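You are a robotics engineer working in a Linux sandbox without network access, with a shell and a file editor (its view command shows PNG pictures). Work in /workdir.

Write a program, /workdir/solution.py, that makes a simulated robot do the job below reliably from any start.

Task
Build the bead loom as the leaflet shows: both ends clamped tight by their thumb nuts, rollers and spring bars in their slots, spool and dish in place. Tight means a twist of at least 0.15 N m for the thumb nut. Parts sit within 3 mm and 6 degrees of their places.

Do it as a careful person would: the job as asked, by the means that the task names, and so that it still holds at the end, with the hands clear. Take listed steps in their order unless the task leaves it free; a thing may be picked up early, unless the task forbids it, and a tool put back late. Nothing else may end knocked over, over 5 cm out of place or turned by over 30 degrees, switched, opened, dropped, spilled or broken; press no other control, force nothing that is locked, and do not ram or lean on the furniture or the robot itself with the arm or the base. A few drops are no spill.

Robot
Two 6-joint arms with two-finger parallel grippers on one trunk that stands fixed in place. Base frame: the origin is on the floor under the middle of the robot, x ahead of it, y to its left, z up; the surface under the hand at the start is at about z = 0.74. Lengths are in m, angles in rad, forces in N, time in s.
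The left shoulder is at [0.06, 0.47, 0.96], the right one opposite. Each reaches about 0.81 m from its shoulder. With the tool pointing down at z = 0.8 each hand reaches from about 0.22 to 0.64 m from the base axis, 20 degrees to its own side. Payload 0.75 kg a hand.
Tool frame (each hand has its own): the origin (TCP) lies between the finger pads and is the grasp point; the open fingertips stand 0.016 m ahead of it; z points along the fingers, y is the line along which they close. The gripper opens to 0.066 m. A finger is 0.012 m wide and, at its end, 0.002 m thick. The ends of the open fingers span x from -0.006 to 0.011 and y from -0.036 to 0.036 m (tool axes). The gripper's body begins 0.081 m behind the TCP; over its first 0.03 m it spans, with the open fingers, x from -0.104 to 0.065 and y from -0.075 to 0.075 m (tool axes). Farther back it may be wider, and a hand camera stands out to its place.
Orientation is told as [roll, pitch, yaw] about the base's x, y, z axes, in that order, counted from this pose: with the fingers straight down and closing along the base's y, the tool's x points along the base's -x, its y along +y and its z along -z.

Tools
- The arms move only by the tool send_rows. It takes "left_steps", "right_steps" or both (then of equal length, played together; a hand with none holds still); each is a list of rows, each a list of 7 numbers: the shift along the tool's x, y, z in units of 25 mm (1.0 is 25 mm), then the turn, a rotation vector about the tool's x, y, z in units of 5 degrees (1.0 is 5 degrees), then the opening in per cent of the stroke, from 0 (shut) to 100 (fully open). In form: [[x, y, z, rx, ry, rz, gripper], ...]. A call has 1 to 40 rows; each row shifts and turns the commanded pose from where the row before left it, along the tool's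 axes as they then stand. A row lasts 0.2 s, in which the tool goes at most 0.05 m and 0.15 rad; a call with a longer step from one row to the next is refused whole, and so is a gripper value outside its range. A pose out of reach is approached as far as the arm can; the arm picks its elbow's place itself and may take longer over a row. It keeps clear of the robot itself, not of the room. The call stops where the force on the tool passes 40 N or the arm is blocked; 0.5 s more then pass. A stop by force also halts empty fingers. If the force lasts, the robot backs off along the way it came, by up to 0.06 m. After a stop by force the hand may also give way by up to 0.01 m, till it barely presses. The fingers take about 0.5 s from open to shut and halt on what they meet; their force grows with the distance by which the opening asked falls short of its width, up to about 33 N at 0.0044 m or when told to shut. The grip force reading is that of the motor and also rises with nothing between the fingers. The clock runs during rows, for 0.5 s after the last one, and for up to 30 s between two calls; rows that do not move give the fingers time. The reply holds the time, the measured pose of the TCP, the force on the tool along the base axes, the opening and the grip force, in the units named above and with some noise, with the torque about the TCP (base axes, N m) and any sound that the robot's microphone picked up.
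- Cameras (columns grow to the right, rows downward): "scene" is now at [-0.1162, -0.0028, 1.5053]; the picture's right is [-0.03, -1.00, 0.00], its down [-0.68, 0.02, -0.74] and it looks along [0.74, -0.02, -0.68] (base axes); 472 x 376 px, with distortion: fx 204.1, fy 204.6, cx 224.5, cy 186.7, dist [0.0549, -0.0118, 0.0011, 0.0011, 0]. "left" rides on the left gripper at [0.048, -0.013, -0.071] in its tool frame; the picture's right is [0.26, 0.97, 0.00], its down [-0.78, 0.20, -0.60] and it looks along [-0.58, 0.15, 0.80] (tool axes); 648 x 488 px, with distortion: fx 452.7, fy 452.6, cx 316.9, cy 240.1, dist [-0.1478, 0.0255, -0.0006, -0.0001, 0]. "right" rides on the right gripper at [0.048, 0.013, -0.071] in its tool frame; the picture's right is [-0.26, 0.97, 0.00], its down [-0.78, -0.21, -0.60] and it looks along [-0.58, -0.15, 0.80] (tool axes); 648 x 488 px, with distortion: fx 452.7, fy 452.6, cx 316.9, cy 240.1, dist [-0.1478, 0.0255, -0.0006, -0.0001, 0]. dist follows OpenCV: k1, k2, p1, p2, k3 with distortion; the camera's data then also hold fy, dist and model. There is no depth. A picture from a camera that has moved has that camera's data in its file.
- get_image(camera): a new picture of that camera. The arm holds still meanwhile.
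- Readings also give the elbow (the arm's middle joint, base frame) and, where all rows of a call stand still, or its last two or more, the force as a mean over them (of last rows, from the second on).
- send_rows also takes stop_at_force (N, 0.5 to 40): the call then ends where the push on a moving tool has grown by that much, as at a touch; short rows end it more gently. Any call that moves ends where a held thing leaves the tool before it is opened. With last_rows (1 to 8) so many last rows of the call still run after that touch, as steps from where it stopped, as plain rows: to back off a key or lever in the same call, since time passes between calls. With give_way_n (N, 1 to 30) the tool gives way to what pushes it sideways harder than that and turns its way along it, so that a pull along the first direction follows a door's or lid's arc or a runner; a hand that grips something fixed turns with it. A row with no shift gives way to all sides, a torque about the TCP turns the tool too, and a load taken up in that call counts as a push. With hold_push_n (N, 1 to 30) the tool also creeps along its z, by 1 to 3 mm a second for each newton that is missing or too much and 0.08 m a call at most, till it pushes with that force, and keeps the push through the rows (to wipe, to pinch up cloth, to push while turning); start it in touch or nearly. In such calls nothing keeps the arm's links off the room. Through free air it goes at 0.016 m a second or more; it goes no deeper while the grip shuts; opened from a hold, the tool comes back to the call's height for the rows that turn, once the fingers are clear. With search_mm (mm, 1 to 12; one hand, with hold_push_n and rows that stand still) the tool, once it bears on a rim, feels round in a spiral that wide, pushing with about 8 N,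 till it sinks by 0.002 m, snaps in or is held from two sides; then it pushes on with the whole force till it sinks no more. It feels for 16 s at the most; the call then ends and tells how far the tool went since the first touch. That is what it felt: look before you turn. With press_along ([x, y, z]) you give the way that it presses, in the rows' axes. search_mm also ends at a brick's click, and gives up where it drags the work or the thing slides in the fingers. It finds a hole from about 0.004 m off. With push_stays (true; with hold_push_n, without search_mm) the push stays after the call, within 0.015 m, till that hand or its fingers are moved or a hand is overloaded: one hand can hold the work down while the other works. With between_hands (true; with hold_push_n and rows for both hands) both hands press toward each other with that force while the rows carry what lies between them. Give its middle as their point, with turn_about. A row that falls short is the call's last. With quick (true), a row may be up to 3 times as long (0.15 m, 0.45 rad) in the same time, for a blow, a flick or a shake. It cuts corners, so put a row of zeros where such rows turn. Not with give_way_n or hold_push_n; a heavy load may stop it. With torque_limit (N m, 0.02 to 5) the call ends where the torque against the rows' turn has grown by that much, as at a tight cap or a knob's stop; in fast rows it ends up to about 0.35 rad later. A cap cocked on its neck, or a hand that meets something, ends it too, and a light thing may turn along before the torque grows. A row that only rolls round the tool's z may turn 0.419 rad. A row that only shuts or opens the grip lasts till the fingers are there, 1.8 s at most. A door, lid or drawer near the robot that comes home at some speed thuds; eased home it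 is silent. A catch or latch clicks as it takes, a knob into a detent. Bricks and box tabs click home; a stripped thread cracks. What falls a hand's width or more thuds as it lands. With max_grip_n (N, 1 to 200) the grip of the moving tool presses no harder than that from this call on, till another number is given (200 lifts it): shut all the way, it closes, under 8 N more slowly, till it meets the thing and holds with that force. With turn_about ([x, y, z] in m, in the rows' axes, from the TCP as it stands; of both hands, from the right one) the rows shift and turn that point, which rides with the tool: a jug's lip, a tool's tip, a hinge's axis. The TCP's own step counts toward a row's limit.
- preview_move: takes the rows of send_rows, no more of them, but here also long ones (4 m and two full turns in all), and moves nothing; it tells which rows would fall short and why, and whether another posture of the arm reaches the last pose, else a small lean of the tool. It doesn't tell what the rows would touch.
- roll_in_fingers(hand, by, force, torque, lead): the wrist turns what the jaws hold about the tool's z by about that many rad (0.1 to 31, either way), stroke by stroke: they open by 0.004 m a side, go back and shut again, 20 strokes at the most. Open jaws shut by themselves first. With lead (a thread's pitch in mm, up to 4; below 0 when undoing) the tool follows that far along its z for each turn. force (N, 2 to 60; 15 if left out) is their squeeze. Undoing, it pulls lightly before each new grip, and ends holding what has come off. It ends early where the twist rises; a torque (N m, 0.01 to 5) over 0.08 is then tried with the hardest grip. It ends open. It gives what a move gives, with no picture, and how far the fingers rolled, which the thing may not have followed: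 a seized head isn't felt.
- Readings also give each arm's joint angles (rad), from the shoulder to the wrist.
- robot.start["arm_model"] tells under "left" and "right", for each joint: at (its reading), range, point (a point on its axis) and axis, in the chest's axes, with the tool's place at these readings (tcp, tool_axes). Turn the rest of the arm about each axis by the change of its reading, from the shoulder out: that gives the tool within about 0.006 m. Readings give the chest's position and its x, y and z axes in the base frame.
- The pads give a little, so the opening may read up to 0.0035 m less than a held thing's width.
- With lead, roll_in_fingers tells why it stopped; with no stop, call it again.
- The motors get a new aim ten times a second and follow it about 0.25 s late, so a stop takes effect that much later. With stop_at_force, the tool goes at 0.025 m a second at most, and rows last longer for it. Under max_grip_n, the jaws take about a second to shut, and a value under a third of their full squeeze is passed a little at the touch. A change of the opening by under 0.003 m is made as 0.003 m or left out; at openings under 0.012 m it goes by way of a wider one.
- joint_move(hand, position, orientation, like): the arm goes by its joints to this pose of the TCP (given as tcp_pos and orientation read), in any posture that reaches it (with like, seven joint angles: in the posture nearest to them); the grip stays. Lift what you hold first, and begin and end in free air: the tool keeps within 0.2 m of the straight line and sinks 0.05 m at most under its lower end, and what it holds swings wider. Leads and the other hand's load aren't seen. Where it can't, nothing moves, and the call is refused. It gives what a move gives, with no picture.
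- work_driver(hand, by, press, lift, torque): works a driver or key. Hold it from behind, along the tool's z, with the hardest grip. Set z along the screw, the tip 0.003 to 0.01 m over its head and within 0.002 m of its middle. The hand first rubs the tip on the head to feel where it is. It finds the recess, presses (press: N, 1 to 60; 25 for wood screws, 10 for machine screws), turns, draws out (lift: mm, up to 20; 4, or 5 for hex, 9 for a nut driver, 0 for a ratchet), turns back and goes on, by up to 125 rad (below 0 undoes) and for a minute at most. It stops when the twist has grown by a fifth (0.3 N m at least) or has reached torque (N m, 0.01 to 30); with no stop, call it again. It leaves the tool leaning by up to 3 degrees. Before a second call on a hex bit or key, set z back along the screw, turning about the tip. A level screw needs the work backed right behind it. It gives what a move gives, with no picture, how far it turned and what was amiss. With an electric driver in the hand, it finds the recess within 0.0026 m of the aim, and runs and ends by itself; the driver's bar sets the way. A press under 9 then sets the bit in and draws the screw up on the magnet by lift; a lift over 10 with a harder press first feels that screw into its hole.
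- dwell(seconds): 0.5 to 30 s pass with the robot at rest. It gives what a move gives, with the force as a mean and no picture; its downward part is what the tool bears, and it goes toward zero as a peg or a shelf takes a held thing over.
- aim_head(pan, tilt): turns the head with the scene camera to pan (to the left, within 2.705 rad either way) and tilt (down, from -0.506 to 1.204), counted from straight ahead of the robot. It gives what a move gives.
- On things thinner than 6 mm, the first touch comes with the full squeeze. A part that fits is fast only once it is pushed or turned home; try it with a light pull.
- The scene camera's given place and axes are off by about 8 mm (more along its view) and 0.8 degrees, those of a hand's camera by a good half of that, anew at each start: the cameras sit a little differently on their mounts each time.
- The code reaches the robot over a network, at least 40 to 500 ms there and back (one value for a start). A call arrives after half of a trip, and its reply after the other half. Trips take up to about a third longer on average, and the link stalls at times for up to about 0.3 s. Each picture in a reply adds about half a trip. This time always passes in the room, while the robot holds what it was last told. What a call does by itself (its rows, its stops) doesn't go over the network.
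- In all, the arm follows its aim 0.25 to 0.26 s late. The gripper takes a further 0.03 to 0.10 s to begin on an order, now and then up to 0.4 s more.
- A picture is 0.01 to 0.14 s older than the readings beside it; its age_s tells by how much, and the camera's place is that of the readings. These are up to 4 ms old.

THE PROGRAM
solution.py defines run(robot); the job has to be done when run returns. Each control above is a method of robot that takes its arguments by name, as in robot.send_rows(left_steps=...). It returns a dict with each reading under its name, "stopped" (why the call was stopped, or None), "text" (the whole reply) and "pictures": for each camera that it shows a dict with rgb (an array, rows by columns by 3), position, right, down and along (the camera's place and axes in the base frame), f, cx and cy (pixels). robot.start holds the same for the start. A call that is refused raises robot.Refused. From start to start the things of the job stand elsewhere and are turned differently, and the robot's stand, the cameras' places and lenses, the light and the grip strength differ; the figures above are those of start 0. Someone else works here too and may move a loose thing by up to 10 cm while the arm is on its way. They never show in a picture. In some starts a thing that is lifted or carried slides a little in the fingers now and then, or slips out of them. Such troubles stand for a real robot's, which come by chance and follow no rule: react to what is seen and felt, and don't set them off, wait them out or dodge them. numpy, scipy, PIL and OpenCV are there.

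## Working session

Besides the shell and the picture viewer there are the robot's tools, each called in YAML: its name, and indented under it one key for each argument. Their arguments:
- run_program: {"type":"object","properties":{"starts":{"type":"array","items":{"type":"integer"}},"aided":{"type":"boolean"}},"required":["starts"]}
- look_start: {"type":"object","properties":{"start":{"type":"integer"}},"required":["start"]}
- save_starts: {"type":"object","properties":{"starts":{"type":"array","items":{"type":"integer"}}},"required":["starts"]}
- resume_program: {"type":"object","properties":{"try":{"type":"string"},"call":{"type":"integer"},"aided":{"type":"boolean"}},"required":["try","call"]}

Start 0 reads:
t: 0.0
left_tcp_pos: [0.273, 0.0944, 1.0627]
left_orientation: [0.014, 0.007, -0.003]
left_ft_force: [1.0, 0.0, -0.1]
left_moment: [0.03, 0.03, 0.03]
left_gripper_width: 0.066
left_gripper_force: 0.0
left_joint angles: [1.054, 0.267, 0.0, 1.208, 0.0, 1.684, 1.049]
left_elbow: [0.127, 0.3509, 1.2342]
right_tcp_pos: [0.3253, -0.1366, 1.0254]
right_orientation: [-0.012, 0.009, 0.004]
right_ft_force: [0.2, 0.3, 1.0]
right_moment: [0.04, -0.03, -0.02]
right_gripper_width: 0.066
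right_gripper_force: 0.0
right_joint angles: [0.899, 0.241, 0.0, 1.368, 0.0, 1.548, 0.894]
right_elbow: [0.1409, -0.3689, 1.2371]
chest position: [0.0, 0.0001, 0.96]
chest axes: [[1.0, 0.0, 0.0], [0.0, 1.0, 0.0], [0.0, 0.0, 1.0]]
head pan, tilt: [-0.03, 0.744]
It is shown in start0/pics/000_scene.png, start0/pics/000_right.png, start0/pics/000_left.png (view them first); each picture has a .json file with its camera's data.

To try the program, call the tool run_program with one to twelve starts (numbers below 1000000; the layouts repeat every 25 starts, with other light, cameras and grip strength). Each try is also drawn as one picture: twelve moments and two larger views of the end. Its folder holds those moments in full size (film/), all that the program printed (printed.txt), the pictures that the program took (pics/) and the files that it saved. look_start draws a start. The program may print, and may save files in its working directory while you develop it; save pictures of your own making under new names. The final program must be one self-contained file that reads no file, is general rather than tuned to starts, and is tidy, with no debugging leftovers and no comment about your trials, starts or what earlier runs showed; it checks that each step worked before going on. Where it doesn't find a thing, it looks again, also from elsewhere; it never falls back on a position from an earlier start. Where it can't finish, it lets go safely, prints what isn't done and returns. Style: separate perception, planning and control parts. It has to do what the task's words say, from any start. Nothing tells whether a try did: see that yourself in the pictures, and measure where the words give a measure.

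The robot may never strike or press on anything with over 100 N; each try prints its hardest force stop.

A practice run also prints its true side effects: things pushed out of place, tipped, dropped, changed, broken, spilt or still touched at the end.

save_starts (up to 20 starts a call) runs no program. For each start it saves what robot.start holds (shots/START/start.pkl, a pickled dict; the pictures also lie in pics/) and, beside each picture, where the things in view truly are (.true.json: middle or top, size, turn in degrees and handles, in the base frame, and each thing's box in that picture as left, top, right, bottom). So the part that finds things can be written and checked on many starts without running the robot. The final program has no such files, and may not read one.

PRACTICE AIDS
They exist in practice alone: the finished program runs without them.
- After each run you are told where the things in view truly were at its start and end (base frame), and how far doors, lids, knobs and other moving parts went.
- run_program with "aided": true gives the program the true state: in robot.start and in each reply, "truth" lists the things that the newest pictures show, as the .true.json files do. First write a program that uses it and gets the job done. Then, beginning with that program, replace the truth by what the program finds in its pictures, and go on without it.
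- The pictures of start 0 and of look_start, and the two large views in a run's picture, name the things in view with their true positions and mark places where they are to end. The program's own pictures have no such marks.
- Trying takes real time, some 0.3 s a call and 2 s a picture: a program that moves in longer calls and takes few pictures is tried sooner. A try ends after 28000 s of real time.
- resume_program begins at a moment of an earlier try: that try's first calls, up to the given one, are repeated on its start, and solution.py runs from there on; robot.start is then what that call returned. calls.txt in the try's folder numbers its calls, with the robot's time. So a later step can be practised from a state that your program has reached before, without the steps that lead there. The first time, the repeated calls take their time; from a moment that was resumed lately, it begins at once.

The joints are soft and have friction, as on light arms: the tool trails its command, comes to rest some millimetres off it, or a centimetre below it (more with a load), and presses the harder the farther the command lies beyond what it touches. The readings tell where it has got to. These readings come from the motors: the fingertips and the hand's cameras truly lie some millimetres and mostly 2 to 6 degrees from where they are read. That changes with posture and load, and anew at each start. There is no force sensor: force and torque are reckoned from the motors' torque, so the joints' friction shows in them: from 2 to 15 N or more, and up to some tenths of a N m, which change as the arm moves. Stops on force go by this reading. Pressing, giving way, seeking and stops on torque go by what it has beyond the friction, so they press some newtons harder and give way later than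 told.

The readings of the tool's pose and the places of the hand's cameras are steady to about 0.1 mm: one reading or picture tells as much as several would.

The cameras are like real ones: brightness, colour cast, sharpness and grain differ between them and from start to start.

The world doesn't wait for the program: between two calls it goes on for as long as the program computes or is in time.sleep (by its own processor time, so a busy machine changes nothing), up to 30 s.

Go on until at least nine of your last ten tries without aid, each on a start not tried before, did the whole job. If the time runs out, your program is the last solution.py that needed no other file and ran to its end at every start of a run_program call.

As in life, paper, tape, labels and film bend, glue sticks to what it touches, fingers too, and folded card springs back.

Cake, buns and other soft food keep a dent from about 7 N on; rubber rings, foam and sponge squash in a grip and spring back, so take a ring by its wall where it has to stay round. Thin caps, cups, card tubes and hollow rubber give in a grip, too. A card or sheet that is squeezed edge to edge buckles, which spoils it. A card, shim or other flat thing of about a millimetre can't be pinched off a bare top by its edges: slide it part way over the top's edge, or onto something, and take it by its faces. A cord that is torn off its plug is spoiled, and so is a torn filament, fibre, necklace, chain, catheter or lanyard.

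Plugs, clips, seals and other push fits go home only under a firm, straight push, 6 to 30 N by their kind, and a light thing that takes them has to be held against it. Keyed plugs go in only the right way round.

```bash
cd /workdir; ls -laR . | head -50; cat start0/pics/*.json; nproc; free -g; python3 --version; python3 -c "import cv2, scipy, numpy; print(cv2.__version__, scipy.__version__, numpy.__version__)"
```

```text
.:
total 16
drwxr-xr-x  4 agent agent 4096 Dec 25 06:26 .
drwxr-xr-x 22 root  root  4096 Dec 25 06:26 ..
drwxr-xr-x  2 agent agent 4096 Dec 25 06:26 pics
drwxr-xr-x  3 agent agent 4096 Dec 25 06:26 start0

./pics:
total 8
drwxr-xr-x 2 agent agent 4096 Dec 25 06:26 .
drwxr-xr-x 4 agent agent 4096 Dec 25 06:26 ..

./start0:
total 12
drwxr-xr-x 3 agent agent 4096 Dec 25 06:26 .
drwxr-xr-x 4 agent agent 4096 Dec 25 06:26 ..
drwxr-xr-x 2 agent agent 4096 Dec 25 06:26 pics

./start0/pics:
total 1052
drwxr-xr-x 2 agent agent   4096 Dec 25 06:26 .
drwxr-xr-x 3 agent agent   4096 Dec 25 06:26 ..
-rw-r--r-- 1 agent agent    276 Jan  1  1970 000_left.json
-rw-r--r-- 1 agent agent 442466 Jan  1  1970 000_left.png
-rw-r--r-- 1 agent agent    280 Jan  1  1970 000_right.json
-rw-r--r-- 1 agent agent 356562 Jan  1  1970 000_right.png
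-rw-r--r-- 1 agent agent    278 Jan  1  1970 000_scene.json
-rw-r--r-- 1 agent agent 246323 Jan  1  1970 000_scene.png
{"position": [0.2254, 0.0811, 1.133], "right": [-0.2513, 0.9678, 0.0152], "down": [0.7814, 0.1935, 0.5932], "along": [0.5711, 0.161, -0.8049], "f": 452.7, "cx": 316.9, "cy": 240.1, "fy": 452.6, "dist": [-0.1478, 0.0255, -0.0006, -0.0001, 0], "model": "radial", "age_s": 0.019}{"position": [0.2776, -0.1225, 1.0975], "right": [0.2529, 0.9674, -0.0156], "down": [0.7819, -0.1949, 0.5921], "along": [0.5697, -0.162, -0.8057], "f": 452.7, "cx": 316.9, "cy": 240.1, "fy": 452.6, "dist": [-0.1478, 0.0255, -0.0006, -0.0001, 0], "model": "radial", "age_s": 0.018}{"position": [-0.1162, -0.0028, 1.5053], "right": [-0.0301, -0.9995, 0.0], "down": [-0.677, 0.0204, -0.7357], "along": [0.7353, -0.0221, -0.6773], "f": 204.1, "cx": 224.5, "cy": 186.7, "fy": 204.6, "dist": [0.0549, -0.0118, 0.0011, 0.0011, 0], "model": "radial", "age_s": 0.043}2
               total        used        free      shared  buff/cache   available
Mem:               3           0           3           0           0           3
Swap:              0           0           0
Python 3.13.15
4.12.0 1.16.1 2.3.5
```

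View /workdir/start0/pics/000_scene.png

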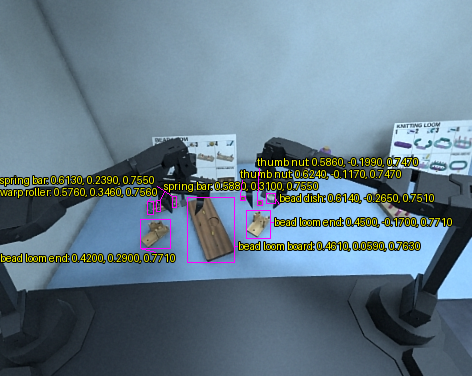

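View /workdir/start0/pics/000_right.png

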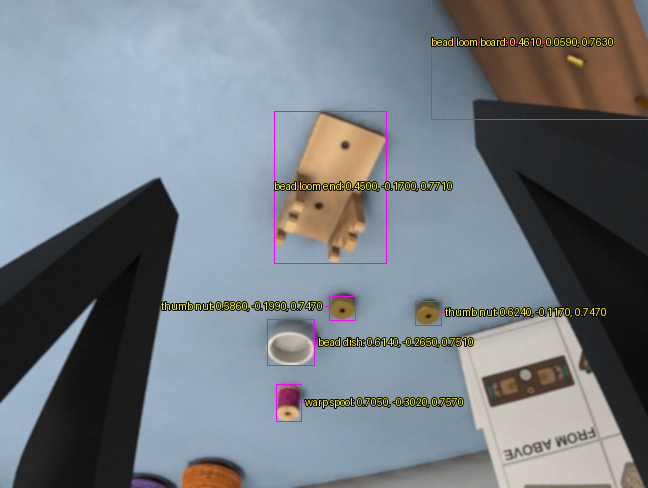

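View /workdir/start0/pics/000_left.png

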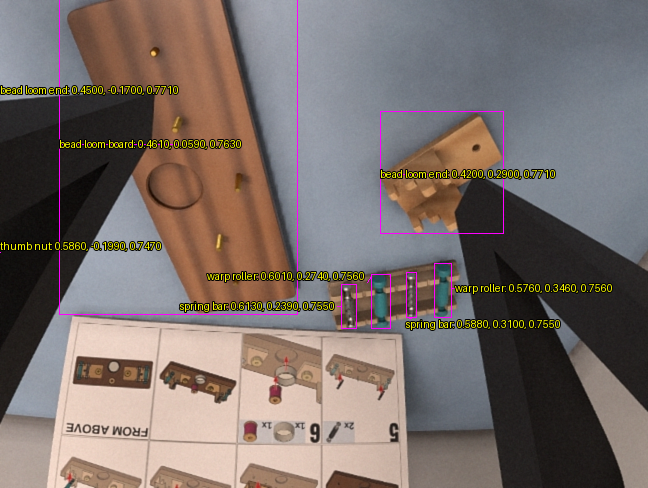

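save_starts:
  starts: [0,1,2,3,4,5,6,7,8,9,10,11,12,13,14,15,16,17,18,19]

```text
shots/0: start.pkl, pics/000_scene.true.json, pics/000_right.true.json, pics/000_left.true.json
shots/1: start.pkl, pics/000_scene.true.json, pics/000_right.true.json, pics/000_left.true.json
shots/2: start.pkl, pics/000_scene.true.json, pics/000_right.true.json, pics/000_left.true.json
shots/3: start.pkl, pics/000_scene.true.json, pics/000_right.true.json, pics/000_left.true.json
shots/4: start.pkl, pics/000_scene.true.json, pics/000_right.true.json, pics/000_left.true.json
shots/5: start.pkl, pics/000_scene.true.json, pics/000_right.true.json, pics/000_left.true.json
shots/6: start.pkl, pics/000_scene.true.json, pics/000_right.true.json, pics/000_left.true.json
shots/7: start.pkl, pics/000_scene.true.json, pics/000_right.true.json, pics/000_left.true.json
shots/8: start.pkl, pics/000_scene.true.json, pics/000_right.true.json, pics/000_left.true.json
shots/9: start.pkl, pics/000_scene.true.json, pics/000_right.true.json, pics/000_left.true.json
shots/10: start.pkl, pics/000_scene.true.json, pics/000_right.true.json, pics/000_left.true.json
shots/11: start.pkl, pics/000_scene.true.json, pics/000_right.true.json, pics/000_left.true.json
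shots/12: start.pkl, pics/000_scene.true.json, pics/000_right.true.json, pics/000_left.true.json
shots/13: start.pkl, pics/000_scene.true.json, pics/000_right.true.json, pics/000_left.true.json
shots/14: start.pkl, pics/000_scene.true.json, pics/000_right.true.json, pics/000_left.true.json
shots/15: start.pkl, pics/000_scene.true.json, pics/000_right.true.json, pics/000_left.true.json
shots/16: start.pkl, pics/000_scene.true.json, pics/000_right.true.json, pics/000_left.true.json
shots/17: start.pkl, pics/000_scene.true.json, pics/000_right.true.json, pics/000_left.true.json
shots/18: start.pkl, pics/000_scene.true.json, pics/000_right.true.json, pics/000_left.true.json
shots/19: start.pkl, pics/000_scene.true.json, pics/000_right.true.json, pics/000_left.true.json
```

look_start:
  start: 1

```text
t: 0.0
left_tcp_pos: [0.3282, 0.1303, 1.0228]
left_orientation: [0.012, 0.009, -0.005]
left_ft_force: [0.3, -0.3, 0.0]
left_moment: [0.0, -0.01, 0.01]
left_gripper_width: 0.066
left_gripper_force: 0.1
left_joint angles: [0.902, 0.265, 0.0, 1.344, 0.0, 1.548, 0.897]
left_elbow: [0.144, 0.363, 1.234]
right_tcp_pos: [0.3617, -0.2071, 1.0438]
right_orientation: [-0.009, 0.012, 0.004]
right_ft_force: [0.5, 0.2, 0.0]
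right_moment: [0.0, -0.04, 0.0]
right_gripper_width: 0.066
right_gripper_force: 0.0
right_joint angles: [0.716, 0.148, 0.0, 1.435, 0.002, 1.573, 0.712]
right_elbow: [0.1379, -0.402, 1.2479]
chest position: [-0.0001, -0.0, 0.9599]
chest axes: [[1.0, -0.0002, 0.0], [0.0002, 1.0, 0.0], [0.0, 0.0, 1.0]]
head pan, tilt: [0.166, 1.073]
pictures: runs/002_start1/pics/000_scene.png, runs/002_start1/pics/000_right.png, runs/002_start1/pics/000_left.png
```

```bash
cd /workdir; ls shots/0 shots/0/pics; cat shots/0/pics/000_scene.true.json; echo; cat shots/0/pics/000_left.true.json; echo; cat shots/0/pics/000_right.true.json; python3 -c "
import pickle
d=pickle.load(open('shots/0/start.pkl','rb'))
for k,v in d.items():
    if k=='pictures':
        for c,p in v.items():
            print(c,{a:(b if a!='rgb' else b.shape) for a,b in p.items()})
    else: print(k,repr(v))
"
```

```text
shots/0:
pics
start.pkl

shots/0/pics:
000_left.json
000_left.png
000_left.true.json
000_right.json
000_right.png
000_right.true.json
000_scene.json
000_scene.png
000_scene.true.json
{"time_s": 0.0, "things": [{"name": "bead loom board", "centre": [0.461, 0.059, 0.763], "size": [0.336, 0.12, 0.046], "yaw": 20.0, "tilt": 0, "foot_top_z": [0.74, 0.786], "box": [187, 197, 234, 262]}, {"name": "bead loom end", "centre": [0.42, 0.29, 0.771], "size": [0.112, 0.058, 0.063], "yaw": -43.0, "tilt": 0, "foot_top_z": [0.74, 0.803], "box": [140, 219, 170, 248]}, {"name": "warp roller", "centre": [0.576, 0.346, 0.756], "size": [0.018, 0.018, 0.078], "yaw": -71.0, "tilt": 90, "foot_top_z": [0.746, 0.766], "box": [147, 201, 153, 214]}, {"name": "spring bar", "centre": [0.588, 0.31, 0.755], "size": [0.012, 0.012, 0.07], "yaw": -71.0, "tilt": 90, "foot_top_z": [0.748, 0.762], "box": [156, 200, 160, 211]}, {"name": "bead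 loom end", "centre": [0.45, -0.17, 0.771], "size": [0.112, 0.058, 0.063], "yaw": -40.0, "tilt": 0, "foot_top_z": [0.74, 0.803], "box": [246, 210, 270, 238]}, {"name": "warp roller", "centre": [0.601, 0.274, 0.756], "size": [0.018, 0.018, 0.078], "yaw": -71.0, "tilt": 90, "foot_top_z": [0.746, 0.766]}, {"name": "spring bar", "centre": [0.613, 0.239, 0.755], "size": [0.012, 0.012, 0.07], "yaw": -71.0, "tilt": 90, "foot_top_z": [0.748, 0.762], "box": [172, 196, 176, 207]}, {"name": "bead dish", "centre": [0.614, -0.265, 0.751], "size": [0.05, 0.05, 0.022], "yaw": 75.0, "tilt": 0, "foot_top_z": [0.74, 0.762], "box": [266, 193, 275, 203]}, {"name": "warp spool", "centre": [0.705, -0.302, 0.757], "size": [0.028, 0.028, 0.034], "yaw": 59.0, "tilt": 0, "foot_top_z": [0.74, 0.774]}, {"name": "thumb nut", "centre": [0.624, -0.117, 0.747], "size": [0.026, 0.026, 0.014], "yaw": -116.0, "tilt": 0, "foot_top_z": [0.74, 0.754], "box": [240, 196, 245, 200]}, {"name": "thumb nut", "centre": [0.586, -0.199, 0.747], "size": [0.026, 0.026, 0.014], "yaw": -154.0, "tilt": 0, "foot_top_z": [0.74, 0.754], "box": [257, 200, 262, 205]}]}
{"time_s": 0.0, "things": [{"name": "bead loom board", "centre": [0.461, 0.059, 0.763], "size": [0.336, 0.12, 0.046], "yaw": 20.0, "tilt": 0, "foot_top_z": [0.74, 0.786], "box": [59, -27, 297, 314]}, {"name": "bead loom end", "centre": [0.42, 0.29, 0.771], "size": [0.112, 0.058, 0.063], "yaw": -43.0, "tilt": 0, "foot_top_z": [0.74, 0.803], "box": [380, 111, 503, 233]}, {"name": "warp roller", "centre": [0.576, 0.346, 0.756], "size": [0.018, 0.018, 0.078], "yaw": -71.0, "tilt": 90, "foot_top_z": [0.746, 0.766], "box": [434, 263, 451, 317]}, {"name": "spring bar", "centre": [0.588, 0.31, 0.755], "size": [0.012, 0.012, 0.07], "yaw": -71.0, "tilt": 90, "foot_top_z":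 [0.748, 0.762], "box": [406, 272, 416, 317]}, {"name": "bead loom end", "centre": [0.45, -0.17, 0.771], "size": [0.112, 0.058, 0.063], "yaw": -40.0, "tilt": 0, "foot_top_z": [0.74, 0.803], "box": [-27, 83, -3, 103]}, {"name": "warp roller", "centre": [0.601, 0.274, 0.756], "size": [0.018, 0.018, 0.078], "yaw": -71.0, "tilt": 90, "foot_top_z": [0.746, 0.766], "box": [371, 274, 390, 328]}, {"name": "spring bar", "centre": [0.613, 0.239, 0.755], "size": [0.012, 0.012, 0.07], "yaw": -71.0, "tilt": 90, "foot_top_z": [0.748, 0.762], "box": [341, 284, 356, 328]}, {"name": "bead dish", "centre": [0.614, -0.265, 0.751], "size": [0.05, 0.05, 0.022], "yaw": 75.0, "tilt": 0, "foot_top_z": [0.74, 0.762]}, {"name": "warp spool", "centre": [0.705, -0.302, 0.757], "size": [0.028, 0.028, 0.034], "yaw": 59.0, "tilt": 0, "foot_top_z": [0.74, 0.774]}, {"name": "thumb nut", "centre": [0.624, -0.117, 0.747], "size": [0.026, 0.026, 0.014], "yaw": -116.0, "tilt": 0, "foot_top_z": [0.74, 0.754]}, {"name": "thumb nut", "centre": [0.586, -0.199, 0.747], "size": [0.026, 0.026, 0.014], "yaw": -154.0, "tilt": 0, "foot_top_z": [0.74, 0.754], "box": [-32, 242, -27, 249]}]}
{"time_s": 0.0, "things": [{"name": "bead loom board", "centre": [0.461, 0.059, 0.763], "size": [0.336, 0.12, 0.046], "yaw": 20.0, "tilt": 0, "foot_top_z": [0.74, 0.786], "box": [431, -31, 662, 119]}, {"name": "bead loom end", "centre": [0.42, 0.29, 0.771], "size": [0.112, 0.058, 0.063], "yaw": -43.0, "tilt": 0, "foot_top_z": [0.74, 0.803]}, {"name": "warp roller", "centre": [0.576, 0.346, 0.756], "size": [0.018, 0.018, 0.078], "yaw": -71.0, "tilt": 90, "foot_top_z": [0.746, 0.766]}, {"name": "spring bar", "centre": [0.588, 0.31, 0.755], "size": [0.012, 0.012, 0.07], "yaw": -71.0, "tilt": 90, "foot_top_z": [0.748, 0.762]}, {"name":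 "bead loom end", "centre": [0.45, -0.17, 0.771], "size": [0.112, 0.058, 0.063], "yaw": -40.0, "tilt": 0, "foot_top_z": [0.74, 0.803], "box": [274, 111, 386, 263]}, {"name": "warp roller", "centre": [0.601, 0.274, 0.756], "size": [0.018, 0.018, 0.078], "yaw": -71.0, "tilt": 90, "foot_top_z": [0.746, 0.766]}, {"name": "spring bar", "centre": [0.613, 0.239, 0.755], "size": [0.012, 0.012, 0.07], "yaw": -71.0, "tilt": 90, "foot_top_z": [0.748, 0.762]}, {"name": "bead dish", "centre": [0.614, -0.265, 0.751], "size": [0.05, 0.05, 0.022], "yaw": 75.0, "tilt": 0, "foot_top_z": [0.74, 0.762], "box": [267, 319, 314, 365]}, {"name": "warp spool", "centre": [0.705, -0.302, 0.757], "size": [0.028, 0.028, 0.034], "yaw": 59.0, "tilt": 0, "foot_top_z": [0.74, 0.774], "box": [276, 384, 301, 421]}, {"name": "thumb nut", "centre": [0.624, -0.117, 0.747], "size": [0.026, 0.026, 0.014], "yaw": -116.0, "tilt": 0, "foot_top_z": [0.74, 0.754], "box": [415, 301, 441, 325]}, {"name": "thumb nut", "centre": [0.586, -0.199, 0.747], "size": [0.026, 0.026, 0.014], "yaw": -154.0, "tilt": 0, "foot_top_z": [0.74, 0.754], "box": [329, 296, 355, 320]}]}stopped None
text 't: 0.0\nleft_tcp_pos: [0.273, 0.0944, 1.0627]\nleft_orientation: [0.014, 0.007, -0.003]\nleft_ft_force: [1.0, 0.0, -0.1]\nleft_moment: [0.03, 0.03, 0.03]\nleft_gripper_width: 0.066\nleft_gripper_force: 0.0\nleft_joint angles: [1.054, 0.267, 0.0, 1.208, 0.0, 1.684, 1.049]\nleft_elbow: [0.127, 0.3509, 1.2342]\nright_tcp_pos: [0.3253, -0.1366, 1.0254]\nright_orientation: [-0.012, 0.009, 0.004]\nright_ft_force: [0.2, 0.3, 1.0]\nright_moment: [0.04, -0.03, -0.02]\nright_gripper_width: 0.066\nright_gripper_force: 0.0\nright_joint angles: [0.899, 0.241, 0.0, 1.368, 0.0, 1.548, 0.894]\nright_elbow: [0.1409, -0.3689, 1.2371]\nchest position: [0.0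, 0.0001, 0.96]\nchest axes: [[1.0, 0.0, 0.0], [0.0, 1.0, 0.0], [0.0, 0.0, 1.0]]\nhead pan, tilt: [-0.03, 0.744]'
t 0.0
left_tcp_pos [0.273, 0.0944, 1.0627]
left_orientation [0.014, 0.007, -0.003]
left_ft_force [1.0, 0.0, -0.1]
left_moment [0.03, 0.03, 0.03]
left_gripper_width 0.066
left_gripper_force 0.0
left_joint angles [1.054, 0.267, 0.0, 1.208, 0.0, 1.684, 1.049]
left_elbow [0.127, 0.3509, 1.2342]
right_tcp_pos [0.3253, -0.1366, 1.0254]
right_orientation [-0.012, 0.009, 0.004]
right_ft_force [0.2, 0.3, 1.0]
right_moment [0.04, -0.03, -0.02]
right_gripper_width 0.066
right_gripper_force 0.0
right_joint angles [0.899, 0.241, 0.0, 1.368, 0.0, 1.548, 0.894]
right_elbow [0.1409, -0.3689, 1.2371]
chest position [0.0, 0.0001, 0.96]
chest axes [[1.0, 0.0, 0.0], [0.0, 1.0, 0.0], [0.0, 0.0, 1.0]]
head pan, tilt [-0.03, 0.744]
scene {'position': array([-0.1162, -0.0028,  1.5053]), 'right': array([-0.0301, -0.9995,  0.    ]), 'down': array([-0.677 ,  0.0204, -0.7357]), 'along': array([ 0.7353, -0.0221, -0.6773]), 'f': 204.1, 'cx': 224.5, 'cy': 186.7, 'fy': 204.6, 'dist': array([ 0.0549, -0.0118,  0.0011,  0.0011,  0.    ]), 'model': 'radial', 'age_s': 0.043, 'rgb': (376, 472, 3)}
right {'position': array([ 0.2776, -0.1225,  1.0975]), 'right': array([ 0.2529,  0.9674, -0.0156]), 'down': array([ 0.7819, -0.1949,  0.5921]), 'along': array([ 0.5697, -0.162 , -0.8057]), 'f': 452.7, 'cx': 316.9, 'cy': 240.1, 'fy': 452.6, 'dist': array([-1.478e-01,  2.550e-02, -6.000e-04, -1.000e-04,  0.000e+00]), 'model': 'radial', 'age_s': 0.018, 'rgb': (488, 648, 3)}
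left {'position': array([0.2254, 0.0811, 1.133 ]), 'right': array([-0.2513,  0.9678,  0.0152]), 'down': array([0.7814, 0.1935, 0.5932]), 'along': array([ 0.5711,  0.161 , -0.8049]), 'f': 452.7, 'cx': 316.9, 'cy': 240.1, 'fy': 452.6, 'dist': array([-1.478e-01,  2.550e-02, -6.000e-04, -1.000e-04,  0.000e+00]), 'model': 'radial', 'age_s': 0.019, 'rgb': (488, 648, 3)}
arm_model {'left': {'at': [1.05488, 0.26669, 0.0, 1.20829, 0.00017, 1.68372, 1.04982], 'range': [[-3.05433, 3.05433], [-1.81514, 1.22173], [0.0, 0.0], [0.03491, 3.10669], [-3.05433, 3.05433], [-1.8326, 2.19911], [-3.05433, 3.05433]], 'point': [[0.06, 0.47, -0.048], [0.06, 0.47, 0.0], [0.06, 0.47, 0.0], [0.1274, 0.3512, 0.2737], [0.2256, 0.1781, 0.2928], [0.2747, 0.0915, 0.3024], [0.2738, 0.093, 0.1977]], 'axis': [[0.0, 0.0, -1.0], [0.8698, 0.4934, 0.0], [0.0, 0.0, 0.0], [0.8698, 0.4934, 0.0], [-0.4911, 0.8658, -0.0957], [0.8698, 0.4933, -0.0001], [0.0085, -0.0148, 0.9999]], 'slides': [False, False, False, False, False, False, False], 'tcp': [0.2731, 0.0944, 0.1027], 'tool_axes': [[-1.0, 0.0043, 0.0078], [0.0044, 0.9999, 0.0147], [-0.0078, 0.0148, -0.9999]]}, 'right': {'at': [0.89867, 0.24173, 0.0, 1.36886, -0.00017, 1.54723, 0.89431], 'range': [[-3.05433, 3.05433], [-1.81514, 1.22173], [0.0, 0.0], [0.03491, 3.10669], [-3.05433, 3.05433], [-1.8326, 2.19911], [-3.05433, 3.05433]], 'point': [[0.06, -0.47, -0.048], [0.06, -0.47, 0.0], [0.06, -0.47, 0.0], [0.1407, -0.3686, 0.277], [0.2651, -0.2122, 0.2691], [0.3273, -0.134, 0.2651], [0.3263, -0.1353, 0.1604]], 'axis': [[0.0, 0.0, 1.0], [-0.7825, 0.6226, 0.0], [0.0, 0.0, 0.0], [-0.7825, 0.6226, 0.0], [0.6221, 0.7819, -0.0398], [-0.7825, 0.6226, -0.0002], [-0.0099, -0.0129, -0.9999]], 'slides': [False, False, False, False, False, False, False], 'tcp': [0.3254, -0.1366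, 0.0654], 'tool_axes': [[-1.0, -0.0036, 0.0092], [-0.0037, 0.9999, -0.0128], [-0.0091, -0.0128, -0.9999]]}}
```

save_starts:
  starts: [20,21,22,23,24]

```text
shots/20: start.pkl, pics/000_scene.true.json, pics/000_right.true.json, pics/000_left.true.json
shots/21: start.pkl, pics/000_scene.true.json, pics/000_right.true.json, pics/000_left.true.json
shots/22: start.pkl, pics/000_scene.true.json, pics/000_right.true.json, pics/000_left.true.json
shots/23: start.pkl, pics/000_scene.true.json, pics/000_right.true.json, pics/000_left.true.json
shots/24: start.pkl, pics/000_scene.true.json, pics/000_right.true.json, pics/000_left.true.json
```

```bash
cd /workdir; python3 -c "
import json
for s in range(25):
    d=json.load(open(f'shots/{s}/pics/000_scene.true.json'))
    print('---',s)
    for t in sorted(d['things'],key=lambda t:t['name']):
        print('  ',t['name'],t['centre'],t['size'],t['yaw'],t['tilt'],t['foot_top_z'], {k:v for k,v in t.items() if k not in ('name','centre','size','yaw','tilt','foot_top_z','box')})
" | head -150
python3 -c "
import cv2,numpy as np
ims=[cv2.imread(f'shots/{s}/pics/000_scene.png') for s in range(12)]
print([i.shape for i in ims])
ims=[cv2.resize(i,(472,376)) for i in ims]
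cv2.imwrite('/tmp/m.png',np.vstack([np.hstack(ims[i*4:i*4+4]) for i in range(3)]))
"
```

```text
--- 0
   bead dish [0.614, -0.265, 0.751] [0.05, 0.05, 0.022] 75.0 0 [0.74, 0.762] {}
   bead loom board [0.461, 0.059, 0.763] [0.336, 0.12, 0.046] 20.0 0 [0.74, 0.786] {}
   bead loom end [0.42, 0.29, 0.771] [0.112, 0.058, 0.063] -43.0 0 [0.74, 0.803] {}
   bead loom end [0.45, -0.17, 0.771] [0.112, 0.058, 0.063] -40.0 0 [0.74, 0.803] {}
   spring bar [0.588, 0.31, 0.755] [0.012, 0.012, 0.07] -71.0 90 [0.748, 0.762] {}
   spring bar [0.613, 0.239, 0.755] [0.012, 0.012, 0.07] -71.0 90 [0.748, 0.762] {}
   thumb nut [0.624, -0.117, 0.747] [0.026, 0.026, 0.014] -116.0 0 [0.74, 0.754] {}
   thumb nut [0.586, -0.199, 0.747] [0.026, 0.026, 0.014] -154.0 0 [0.74, 0.754] {}
   warp roller [0.576, 0.346, 0.756] [0.018, 0.018, 0.078] -71.0 90 [0.746, 0.766] {}
   warp roller [0.601, 0.274, 0.756] [0.018, 0.018, 0.078] -71.0 90 [0.746, 0.766] {}
   warp spool [0.705, -0.302, 0.757] [0.028, 0.028, 0.034] 59.0 0 [0.74, 0.774] {}
--- 1
   bead dish [0.52, -0.342, 0.751] [0.05, 0.05, 0.022] 7.0 0 [0.74, 0.762] {}
   bead loom board [0.468, -0.02, 0.763] [0.336, 0.12, 0.046] 171.0 0 [0.74, 0.786] {}
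   bead loom end [0.436, 0.263, 0.771] [0.112, 0.058, 0.063] 175.0 0 [0.74, 0.803] {}
   bead loom end [0.35, -0.258, 0.771] [0.112, 0.058, 0.063] 52.0 0 [0.74, 0.803] {}
   roller rest [0.573, 0.239, 0.752] [0.156, 0.068, 0.024] -103.0 0 [0.74, 0.764] {}
   spring bar [0.577, 0.258, 0.755] [0.012, 0.012, 0.07] -103.0 90 [0.748, 0.762] {}
   spring bar [0.561, 0.184, 0.755] [0.012, 0.012, 0.07] -103.0 90 [0.748, 0.762] {}
   thumb nut [0.519, -0.145, 0.747] [0.026, 0.026, 0.014] 143.0 0 [0.74, 0.754] {}
   thumb nut [0.542, -0.211, 0.747] [0.026, 0.026, 0.014] -132.0 0 [0.74, 0.754] {}
   warp roller [0.586, 0.295, 0.756] [0.018, 0.018, 0.078] -103.0 90 [0.746, 0.766] {}
   warp roller [0.569, 0.221, 0.756] [0.018, 0.018, 0.078] -103.0 90 [0.746, 0.766] {}
   warp spool [0.62, -0.156, 0.757] [0.028, 0.028, 0.034] 44.0 0 [0.74, 0.774] {}
--- 2
   bead dish [0.652, -0.363, 0.751] [0.05, 0.05, 0.022] -71.0 0 [0.74, 0.762] {}
   bead loom board [0.452, 0.047, 0.763] [0.336, 0.12, 0.046] -22.0 0 [0.74, 0.786] {}
   bead loom end [0.375, 0.254, 0.771] [0.112, 0.058, 0.063] -34.0 0 [0.74, 0.803] {}
   bead loom end [0.419, -0.149, 0.771] [0.112, 0.058, 0.063] 3.0 0 [0.74, 0.803] {}
   bead loom leaflet [0.776, 0.082, 0.873] [0.42, 0.193, 0.265] -92.0 0 [0.74, 1.005] {}
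   roller rest [0.6, 0.297, 0.752] [0.156, 0.068, 0.024] -93.0 0 [0.74, 0.764] {}
   spring bar [0.601, 0.317, 0.755] [0.012, 0.012, 0.07] -93.0 90 [0.748, 0.762] {}
   spring bar [0.597, 0.241, 0.755] [0.012, 0.012, 0.07] -93.0 90 [0.748, 0.762] {}
   thumb nut [0.551, -0.117, 0.747] [0.026, 0.026, 0.014] -84.0 0 [0.74, 0.754] {}
   thumb nut [0.584, -0.278, 0.747] [0.026, 0.026, 0.014] -128.0 0 [0.74, 0.754] {}
   warp roller [0.603, 0.355, 0.756] [0.018, 0.018, 0.078] -93.0 90 [0.746, 0.766] {}
   warp roller [0.599, 0.279, 0.756] [0.018, 0.018, 0.078] -93.0 90 [0.746, 0.766] {}
   warp spool [0.631, -0.155, 0.757] [0.028, 0.028, 0.034] -97.0 0 [0.74, 0.774] {}
--- 3
   bead dish [0.737, -0.216, 0.751] [0.05, 0.05, 0.022] 179.0 0 [0.74, 0.762] {}
   bead loom board [0.467, 0.02, 0.763] [0.336, 0.12, 0.046] 28.0 0 [0.74, 0.786] {}
   bead loom end [0.406, 0.262, 0.771] [0.112, 0.058, 0.063] 76.0 0 [0.74, 0.803] {}
   bead loom end [0.364, -0.212, 0.771] [0.112, 0.058, 0.063] -53.0 0 [0.74, 0.803] {}
   loom peg [0.469, -0.788, 0.776] [0.015, 0.015, 0.052] -90.0 0 [0.75, 0.803] {}
   loom peg [0.469, -0.832, 0.776] [0.015, 0.015, 0.052] -90.0 0 [0.75, 0.803] {}
   loom peg [0.513, -0.788, 0.776] [0.015, 0.015, 0.052] -90.0 0 [0.75, 0.803] {}
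   loom peg [0.513, -0.832, 0.776] [0.015, 0.015, 0.052] -90.0 0 [0.75, 0.803] {}
   loom peg [0.557, -0.788, 0.776] [0.015, 0.015, 0.052] -90.0 0 [0.75, 0.803] {}
   spring bar [0.618, 0.304, 0.755] [0.012, 0.012, 0.07] -99.0 90 [0.748, 0.762] {}
   spring bar [0.606, 0.229, 0.755] [0.012, 0.012, 0.07] -99.0 90 [0.748, 0.762] {}
   thumb nut [0.473, -0.201, 0.747] [0.026, 0.026, 0.014] 145.0 0 [0.74, 0.754] {}
   thumb nut [0.54, -0.196, 0.747] [0.026, 0.026, 0.014] -143.0 0 [0.74, 0.754] {}
   warp roller [0.623, 0.341, 0.756] [0.018, 0.018, 0.078] -99.0 90 [0.746, 0.766] {}
   warp roller [0.612, 0.266, 0.756] [0.018, 0.018, 0.078] -99.0 90 [0.746, 0.766] {}
   warp spool [0.685, -0.156, 0.757] [0.028, 0.028, 0.034] 172.0 0 [0.74, 0.774] {}
--- 4
   bead dish [0.649, -0.2, 0.751] [0.05, 0.05, 0.022] -82.0 0 [0.74, 0.762] {}
   bead loom board [0.478, 0.11, 0.763] [0.336, 0.12, 0.046] 91.0 0 [0.74, 0.786] {}
   bead loom end [0.346, 0.377, 0.771] [0.112, 0.058, 0.063] 3.0 0 [0.74, 0.803] {}
   bead loom end [0.415, -0.258, 0.771] [0.112, 0.058, 0.063] -20.0 0 [0.74, 0.803] {}
   roller rest [0.642, 0.35, 0.752] [0.156, 0.068, 0.024] -78.0 0 [0.74, 0.764] {}
   spring bar [0.638, 0.369, 0.755] [0.012, 0.012, 0.07] -78.0 90 [0.748, 0.762] {}
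   spring bar [0.654, 0.294, 0.755] [0.012, 0.012, 0.07] -78.0 90 [0.748, 0.762] {}
   thumb nut [0.577, 0.066, 0.747] [0.026, 0.026, 0.014] -142.0 0 [0.74, 0.754] {}
   thumb nut [0.513, -0.217, 0.747] [0.026, 0.026, 0.014] 148.0 0 [0.74, 0.754] {}
   warp roller [0.63, 0.406, 0.756] [0.018, 0.018, 0.078] -78.0 90 [0.746, 0.766] {}
   warp roller [0.646, 0.332, 0.756] [0.018, 0.018, 0.078] -78.0 90 [0.746, 0.766] {}
   warp spool [0.549, -0.137, 0.757] [0.028, 0.028, 0.034] -74.0 0 [0.74, 0.774] {}
--- 5
   bead dish [0.577, -0.253, 0.751] [0.05, 0.05, 0.022] 6.0 0 [0.74, 0.762] {}
   bead loom board [0.509, 0.035, 0.763] [0.336, 0.12, 0.046] 165.0 0 [0.74, 0.786] {}
   bead loom end [0.378, 0.308, 0.771] [0.112, 0.058, 0.063] 148.0 0 [0.74, 0.803] {}
   bead loom end [0.371, -0.299, 0.771] [0.112, 0.058, 0.063] -22.0 0 [0.74, 0.803] {}
   roller rest [0.544, 0.303, 0.752] [0.156, 0.068, 0.024] -113.0 0 [0.74, 0.764] {}
   spring bar [0.552, 0.321, 0.755] [0.012, 0.012, 0.07] -113.0 90 [0.748, 0.762] {}
   spring bar [0.522, 0.252, 0.755] [0.012, 0.012, 0.07] -113.0 90 [0.748, 0.762] {}
   thumb nut [0.494, -0.24, 0.747] [0.026, 0.026, 0.014] -105.0 0 [0.74, 0.754] {}
   thumb nut [0.435, -0.163, 0.747] [0.026, 0.026, 0.014] 163.0 0 [0.74, 0.754] {}
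   warp roller [0.567, 0.356, 0.756] [0.018, 0.018, 0.078] -113.0 90 [0.746, 0.766] {}
   warp roller [0.537, 0.287, 0.756] [0.018, 0.018, 0.078] -113.0 90 [0.746, 0.766] {}
   warp spool [0.55, -0.123, 0.757] [0.028, 0.028, 0.034] 15.0 0 [0.74, 0.774] {}
--- 6
   bead dish [0.577, -0.319, 0.751] [0.05, 0.05, 0.022] 16.0 0 [0.74, 0.762] {}
   bead loom board [0.454, 0.058, 0.763] [0.336, 0.12, 0.046] -22.0 0 [0.74, 0.786] {}
   bead loom end [0.472, 0.302, 0.771] [0.112, 0.058, 0.063] -61.0 0 [0.74, 0.803] {}
   bead loom end [0.355, -0.239, 0.771] [0.112, 0.058, 0.063] 12.0 0 [0.74, 0.803] {}
   spring bar [0.628, 0.337, 0.755] [0.012, 0.012, 0.07] -104.0 90 [0.748, 0.762] {}
   spring bar [0.61, 0.263, 0.755] [0.012, 0.012, 0.07] -104.0 90 [0.748, 0.762] {}
   thumb nut [0.495, -0.179, 0.747] [0.026, 0.026, 0.014] 77.0 0 [0.74, 0.754] {}
   thumb nut [0.551, -0.202, 0.747] [0.026, 0.026, 0.014] -124.0 0 [0.74, 0.754] {}
   warp roller [0.637, 0.374, 0.756] [0.018, 0.018, 0.078] -104.0 90 [0.746, 0.766] {}
   warp roller [0.619, 0.3, 0.756] [0.018, 0.018, 0.078] -104.0 90 [0.746, 0.766] {}
   warp spool [0.579, -0.111, 0.757] [0.028, 0.028, 0.034] 101.0 0 [0.74, 0.774] {}
--- 7
   bead dish [0.606, -0.294, 0.751] [0.05, 0.05, 0.022] -108.0 0 [0.74, 0.762] {}
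   bead loom board [0.444, 0.067, 0.763] [0.336, 0.12, 0.046] -21.0 0 [0.74, 0.786] {}
   bead loom end [0.452, 0.323, 0.771] [0.112, 0.058, 0.063] -60.0 0 [0.74, 0.803] {}
   bead loom end [0.405, -0.13, 0.771] [0.112, 0.058, 0.063] -52.0 0 [0.74, 0.803] {}
   roller rest [0.61, 0.285, 0.752] [0.156, 0.068, 0.024] -90.0 0 [0.74, 0.764] {}
   spring bar [0.61, 0.305, 0.755] [0.012, 0.012, 0.07] -90.0 90 [0.748, 0.762] {}
   spring bar [0.61, 0.229, 0.755] [0.012, 0.012, 0.07] -90.0 90 [0.748, 0.762] {}
   thumb nut [0.498, -0.163, 0.747] [0.026, 0.026, 0.014] 46.0 0 [0.74, 0.754] {}
   thumb nut [0.478, -0.315, 0.747] [0.026, 0.026, 0.014] 145.0 0 [0.74, 0.754] {}
   warp roller [0.61, 0.343, 0.756] [0.018, 0.018, 0.078] -90.0 90 [0.746, 0.766] {}
   warp roller [0.61, 0.267, 0.756] [0.018, 0.018, 0.078] -90.0 90 [0.746, 0.766] {}
   warp spool [0.567, -0.179, 0.757] [0.028, 0.028, 0.034] 56.0 0 [0.74, 0.774] {}
--- 8
   bead dish [0.697, -0.158, 0.751] [0.05, 0.05, 0.022] 153.0 0 [0.74, 0.762] {}
   bead loom board [0.403, 0.106, 0.763] [0.336, 0.12, 0.046] 73.0 0 [0.74, 0.786] {}
   bead loom end [0.408, 0.407, 0.771] [0.112, 0.058, 0.063] 113.0 0 [0.74, 0.803] {}
   bead loom end [0.464, -0.193, 0.771] [0.112, 0.058, 0.063] 3.0 0 [0.74, 0.803] {}
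   roller rest [0.593, 0.27, 0.752] [0.156, 0.068, 0.024] -90.0 0 [0.74, 0.764] {}
   spring bar [0.593, 0.29, 0.755] [0.012, 0.012, 0.07] -90.0 90 [0.748, 0.762] {}
   spring bar [0.593, 0.214, 0.755] [0.012, 0.012, 0.07] -90.0 90 [0.748, 0.762] {}
   thumb nut [0.614, -0.149, 0.747] [0.026, 0.026, 0.014] 106.0 0 [0.74, 0.754] {}
   thumb nut [0.573, -0.261, 0.747] [0.026, 0.026, 0.014] 22.0 0 [0.74, 0.754] {}
   warp roller [0.593, 0.328, 0.756] [0.018, 0.018, 0.078] -90.0 90 [0.746, 0.766] {}
   warp roller [0.593, 0.252, 0.756] [0.018, 0.018, 0.078] -90.0 90 [0.746, 0.766] {}
   warp spool [0.583, 0.024, 0.757] [0.028, 0.028, 0.034] 125.0 0 [0.74, 0.774] {}
--- 9
   bead dish [0.605, -0.172, 0.751] [0.05, 0.05, 0.022] -154.0 0 [0.74, 0.762] {}
   bead loom board [0.418, 0.055, 0.763] [0.336, 0.12, 0.046] 156.0 0 [0.74, 0.786] {}
   bead loom end [0.383, 0.25, 0.771] [0.112, 0.058, 0.063] 160.0 0 [0.74, 0.803] {}
   bead loom end [0.394, -0.168, 0.771] [0.112, 0.058, 0.063] 72.0 0 [0.74, 0.803] {}
   spring bar [0.615, 0.345, 0.755] [0.012, 0.012, 0.07] -92.0 90 [0.748, 0.762] {}
   spring bar [0.612, 0.269, 0.755] [0.012, 0.012, 0.07] -92.0 90 [0.748, 0.762] {}
   thumb nut [0.484, -0.103, 0.747] [0.026, 0.026, 0.014] -101.0 0 [0.74, 0.754] {}
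   thumb nut [0.506, -0.312, 0.747] [0.026, 0.026, 0.014] 149.0 0 [0.74, 0.754] {}
   warp roller [0.616, 0.383, 0.756] [0.018, 0.018, 0.078] -92.0 90 [0.746, 0.766] {}
   warp roller [0.614, 0.307, 0.756] [0.018, 0.018, 0.078] -92.0 90 [0.746, 0.766] {}
   warp spool [0.564, -0.336, 0.757] [0.028, 0.028, 0.034] -101.0 0 [0.74, 0.774] {}
--- 10
   bead dish [0.531, -0.222, 0.751] [0.05, 0.05, 0.022] 53.0 0 [0.74, 0.762] {}
   bead loom board [0.47, 0.079, 0.763] [0.336, 0.12, 0.046] -168.0 0 [0.74, 0.786] {}
   bead loom end [0.489, 0.318, 0.771] [0.112, 0.058, 0.063] 176.0 0 [0.74, 0.803] {}
   bead loom end [0.365, -0.283, 0.771] [0.112, 0.058, 0.063] -121.0 0 [0.74, 0.803] {}
   spring bar [0.613, 0.352, 0.755] [0.012, 0.012, 0.07] -100.0 90 [0.748, 0.762] {}
   spring bar [0.6, 0.277, 0.755] [0.012, 0.012, 0.07] -100.0 90 [0.748, 0.762] {}
   thumb nut [0.502, -0.05, 0.747] [0.026, 0.026, 0.014] -62.0 0 [0.74, 0.754] {}
   thumb nut [0.495, -0.299, 0.747] [0.026, 0.026, 0.014] 55.0 0 [0.74, 0.754] {}
   warp roller [0.619, 0.389, 0.756] [0.018, 0.018, 0.078] -100.0 90 [0.746, 0.766] {}
   warp roller [0.606, 0.314, 0.756] [0.018, 0.018, 0.078] -100.0 90 [0.746, 0.766] {}
   warp spool [0.634, -0.207, 0.757] [0.028, 0.028, 0.034] -23.0 0 [0.74, 0.774] {}
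--- 11
   bead dish [0.686, -0.343, 0.751] [0.05, 0.05, 0.022] 30.0 0 [0.74, 0.762] {}
   bead loom board [0.437, -0.05, 0.763] [0.336, 0.12, 0.046] -166.0 0 [0.74, 0.786] {}
   bead loom end [0.346, 0.211, 0.771] [0.112, 0.058, 0.063] -125.0 0 [0.74, 0.803] {}
   bead loom end [0.291, -0.264, 0.771] [0.112, 0.058, 0.063] 15.0 0 [0.74, 0.803] {}
   spring bar [0.602, 0.203, 0.755] [0.012, 0.012, 0.07] -78.0 90 [0.748, 0.762] {}
[(376, 472, 3), (376, 472, 3), (376, 472, 3), (376, 472, 3), (376, 472, 3), (376, 472, 3), (376, 472, 3), (376, 472, 3), (376, 472, 3), (376, 472, 3), (376, 472, 3), (376, 472, 3)]Traceback (most recent call last):
  File "<string>", line 7, in <module>
    print('  ',t['name'],t['centre'],t['size'],t['yaw'],t['tilt'],t['foot_top_z'], {k:v for k,v in t.items() if k not in ('name','centre','size','yaw','tilt','foot_top_z','box')})
    ~~~~~^^^^^^^^^^^^^^^^^^^^^^^^^^^^^^^^^^^^^^^^^^^^^^^^^^^^^^^^^^^^^^^^^^^^^^^^^^^^^^^^^^^^^^^^^^^^^^^^^^^^^^^^^^^^^^^^^^^^^^^^^^^^^^^^^^^^^^^^^^^^^^^^^^^^^^^^^^^^^^^^^^^^^^^^^^
BrokenPipeError: [Errno 32] Broken pipe
```

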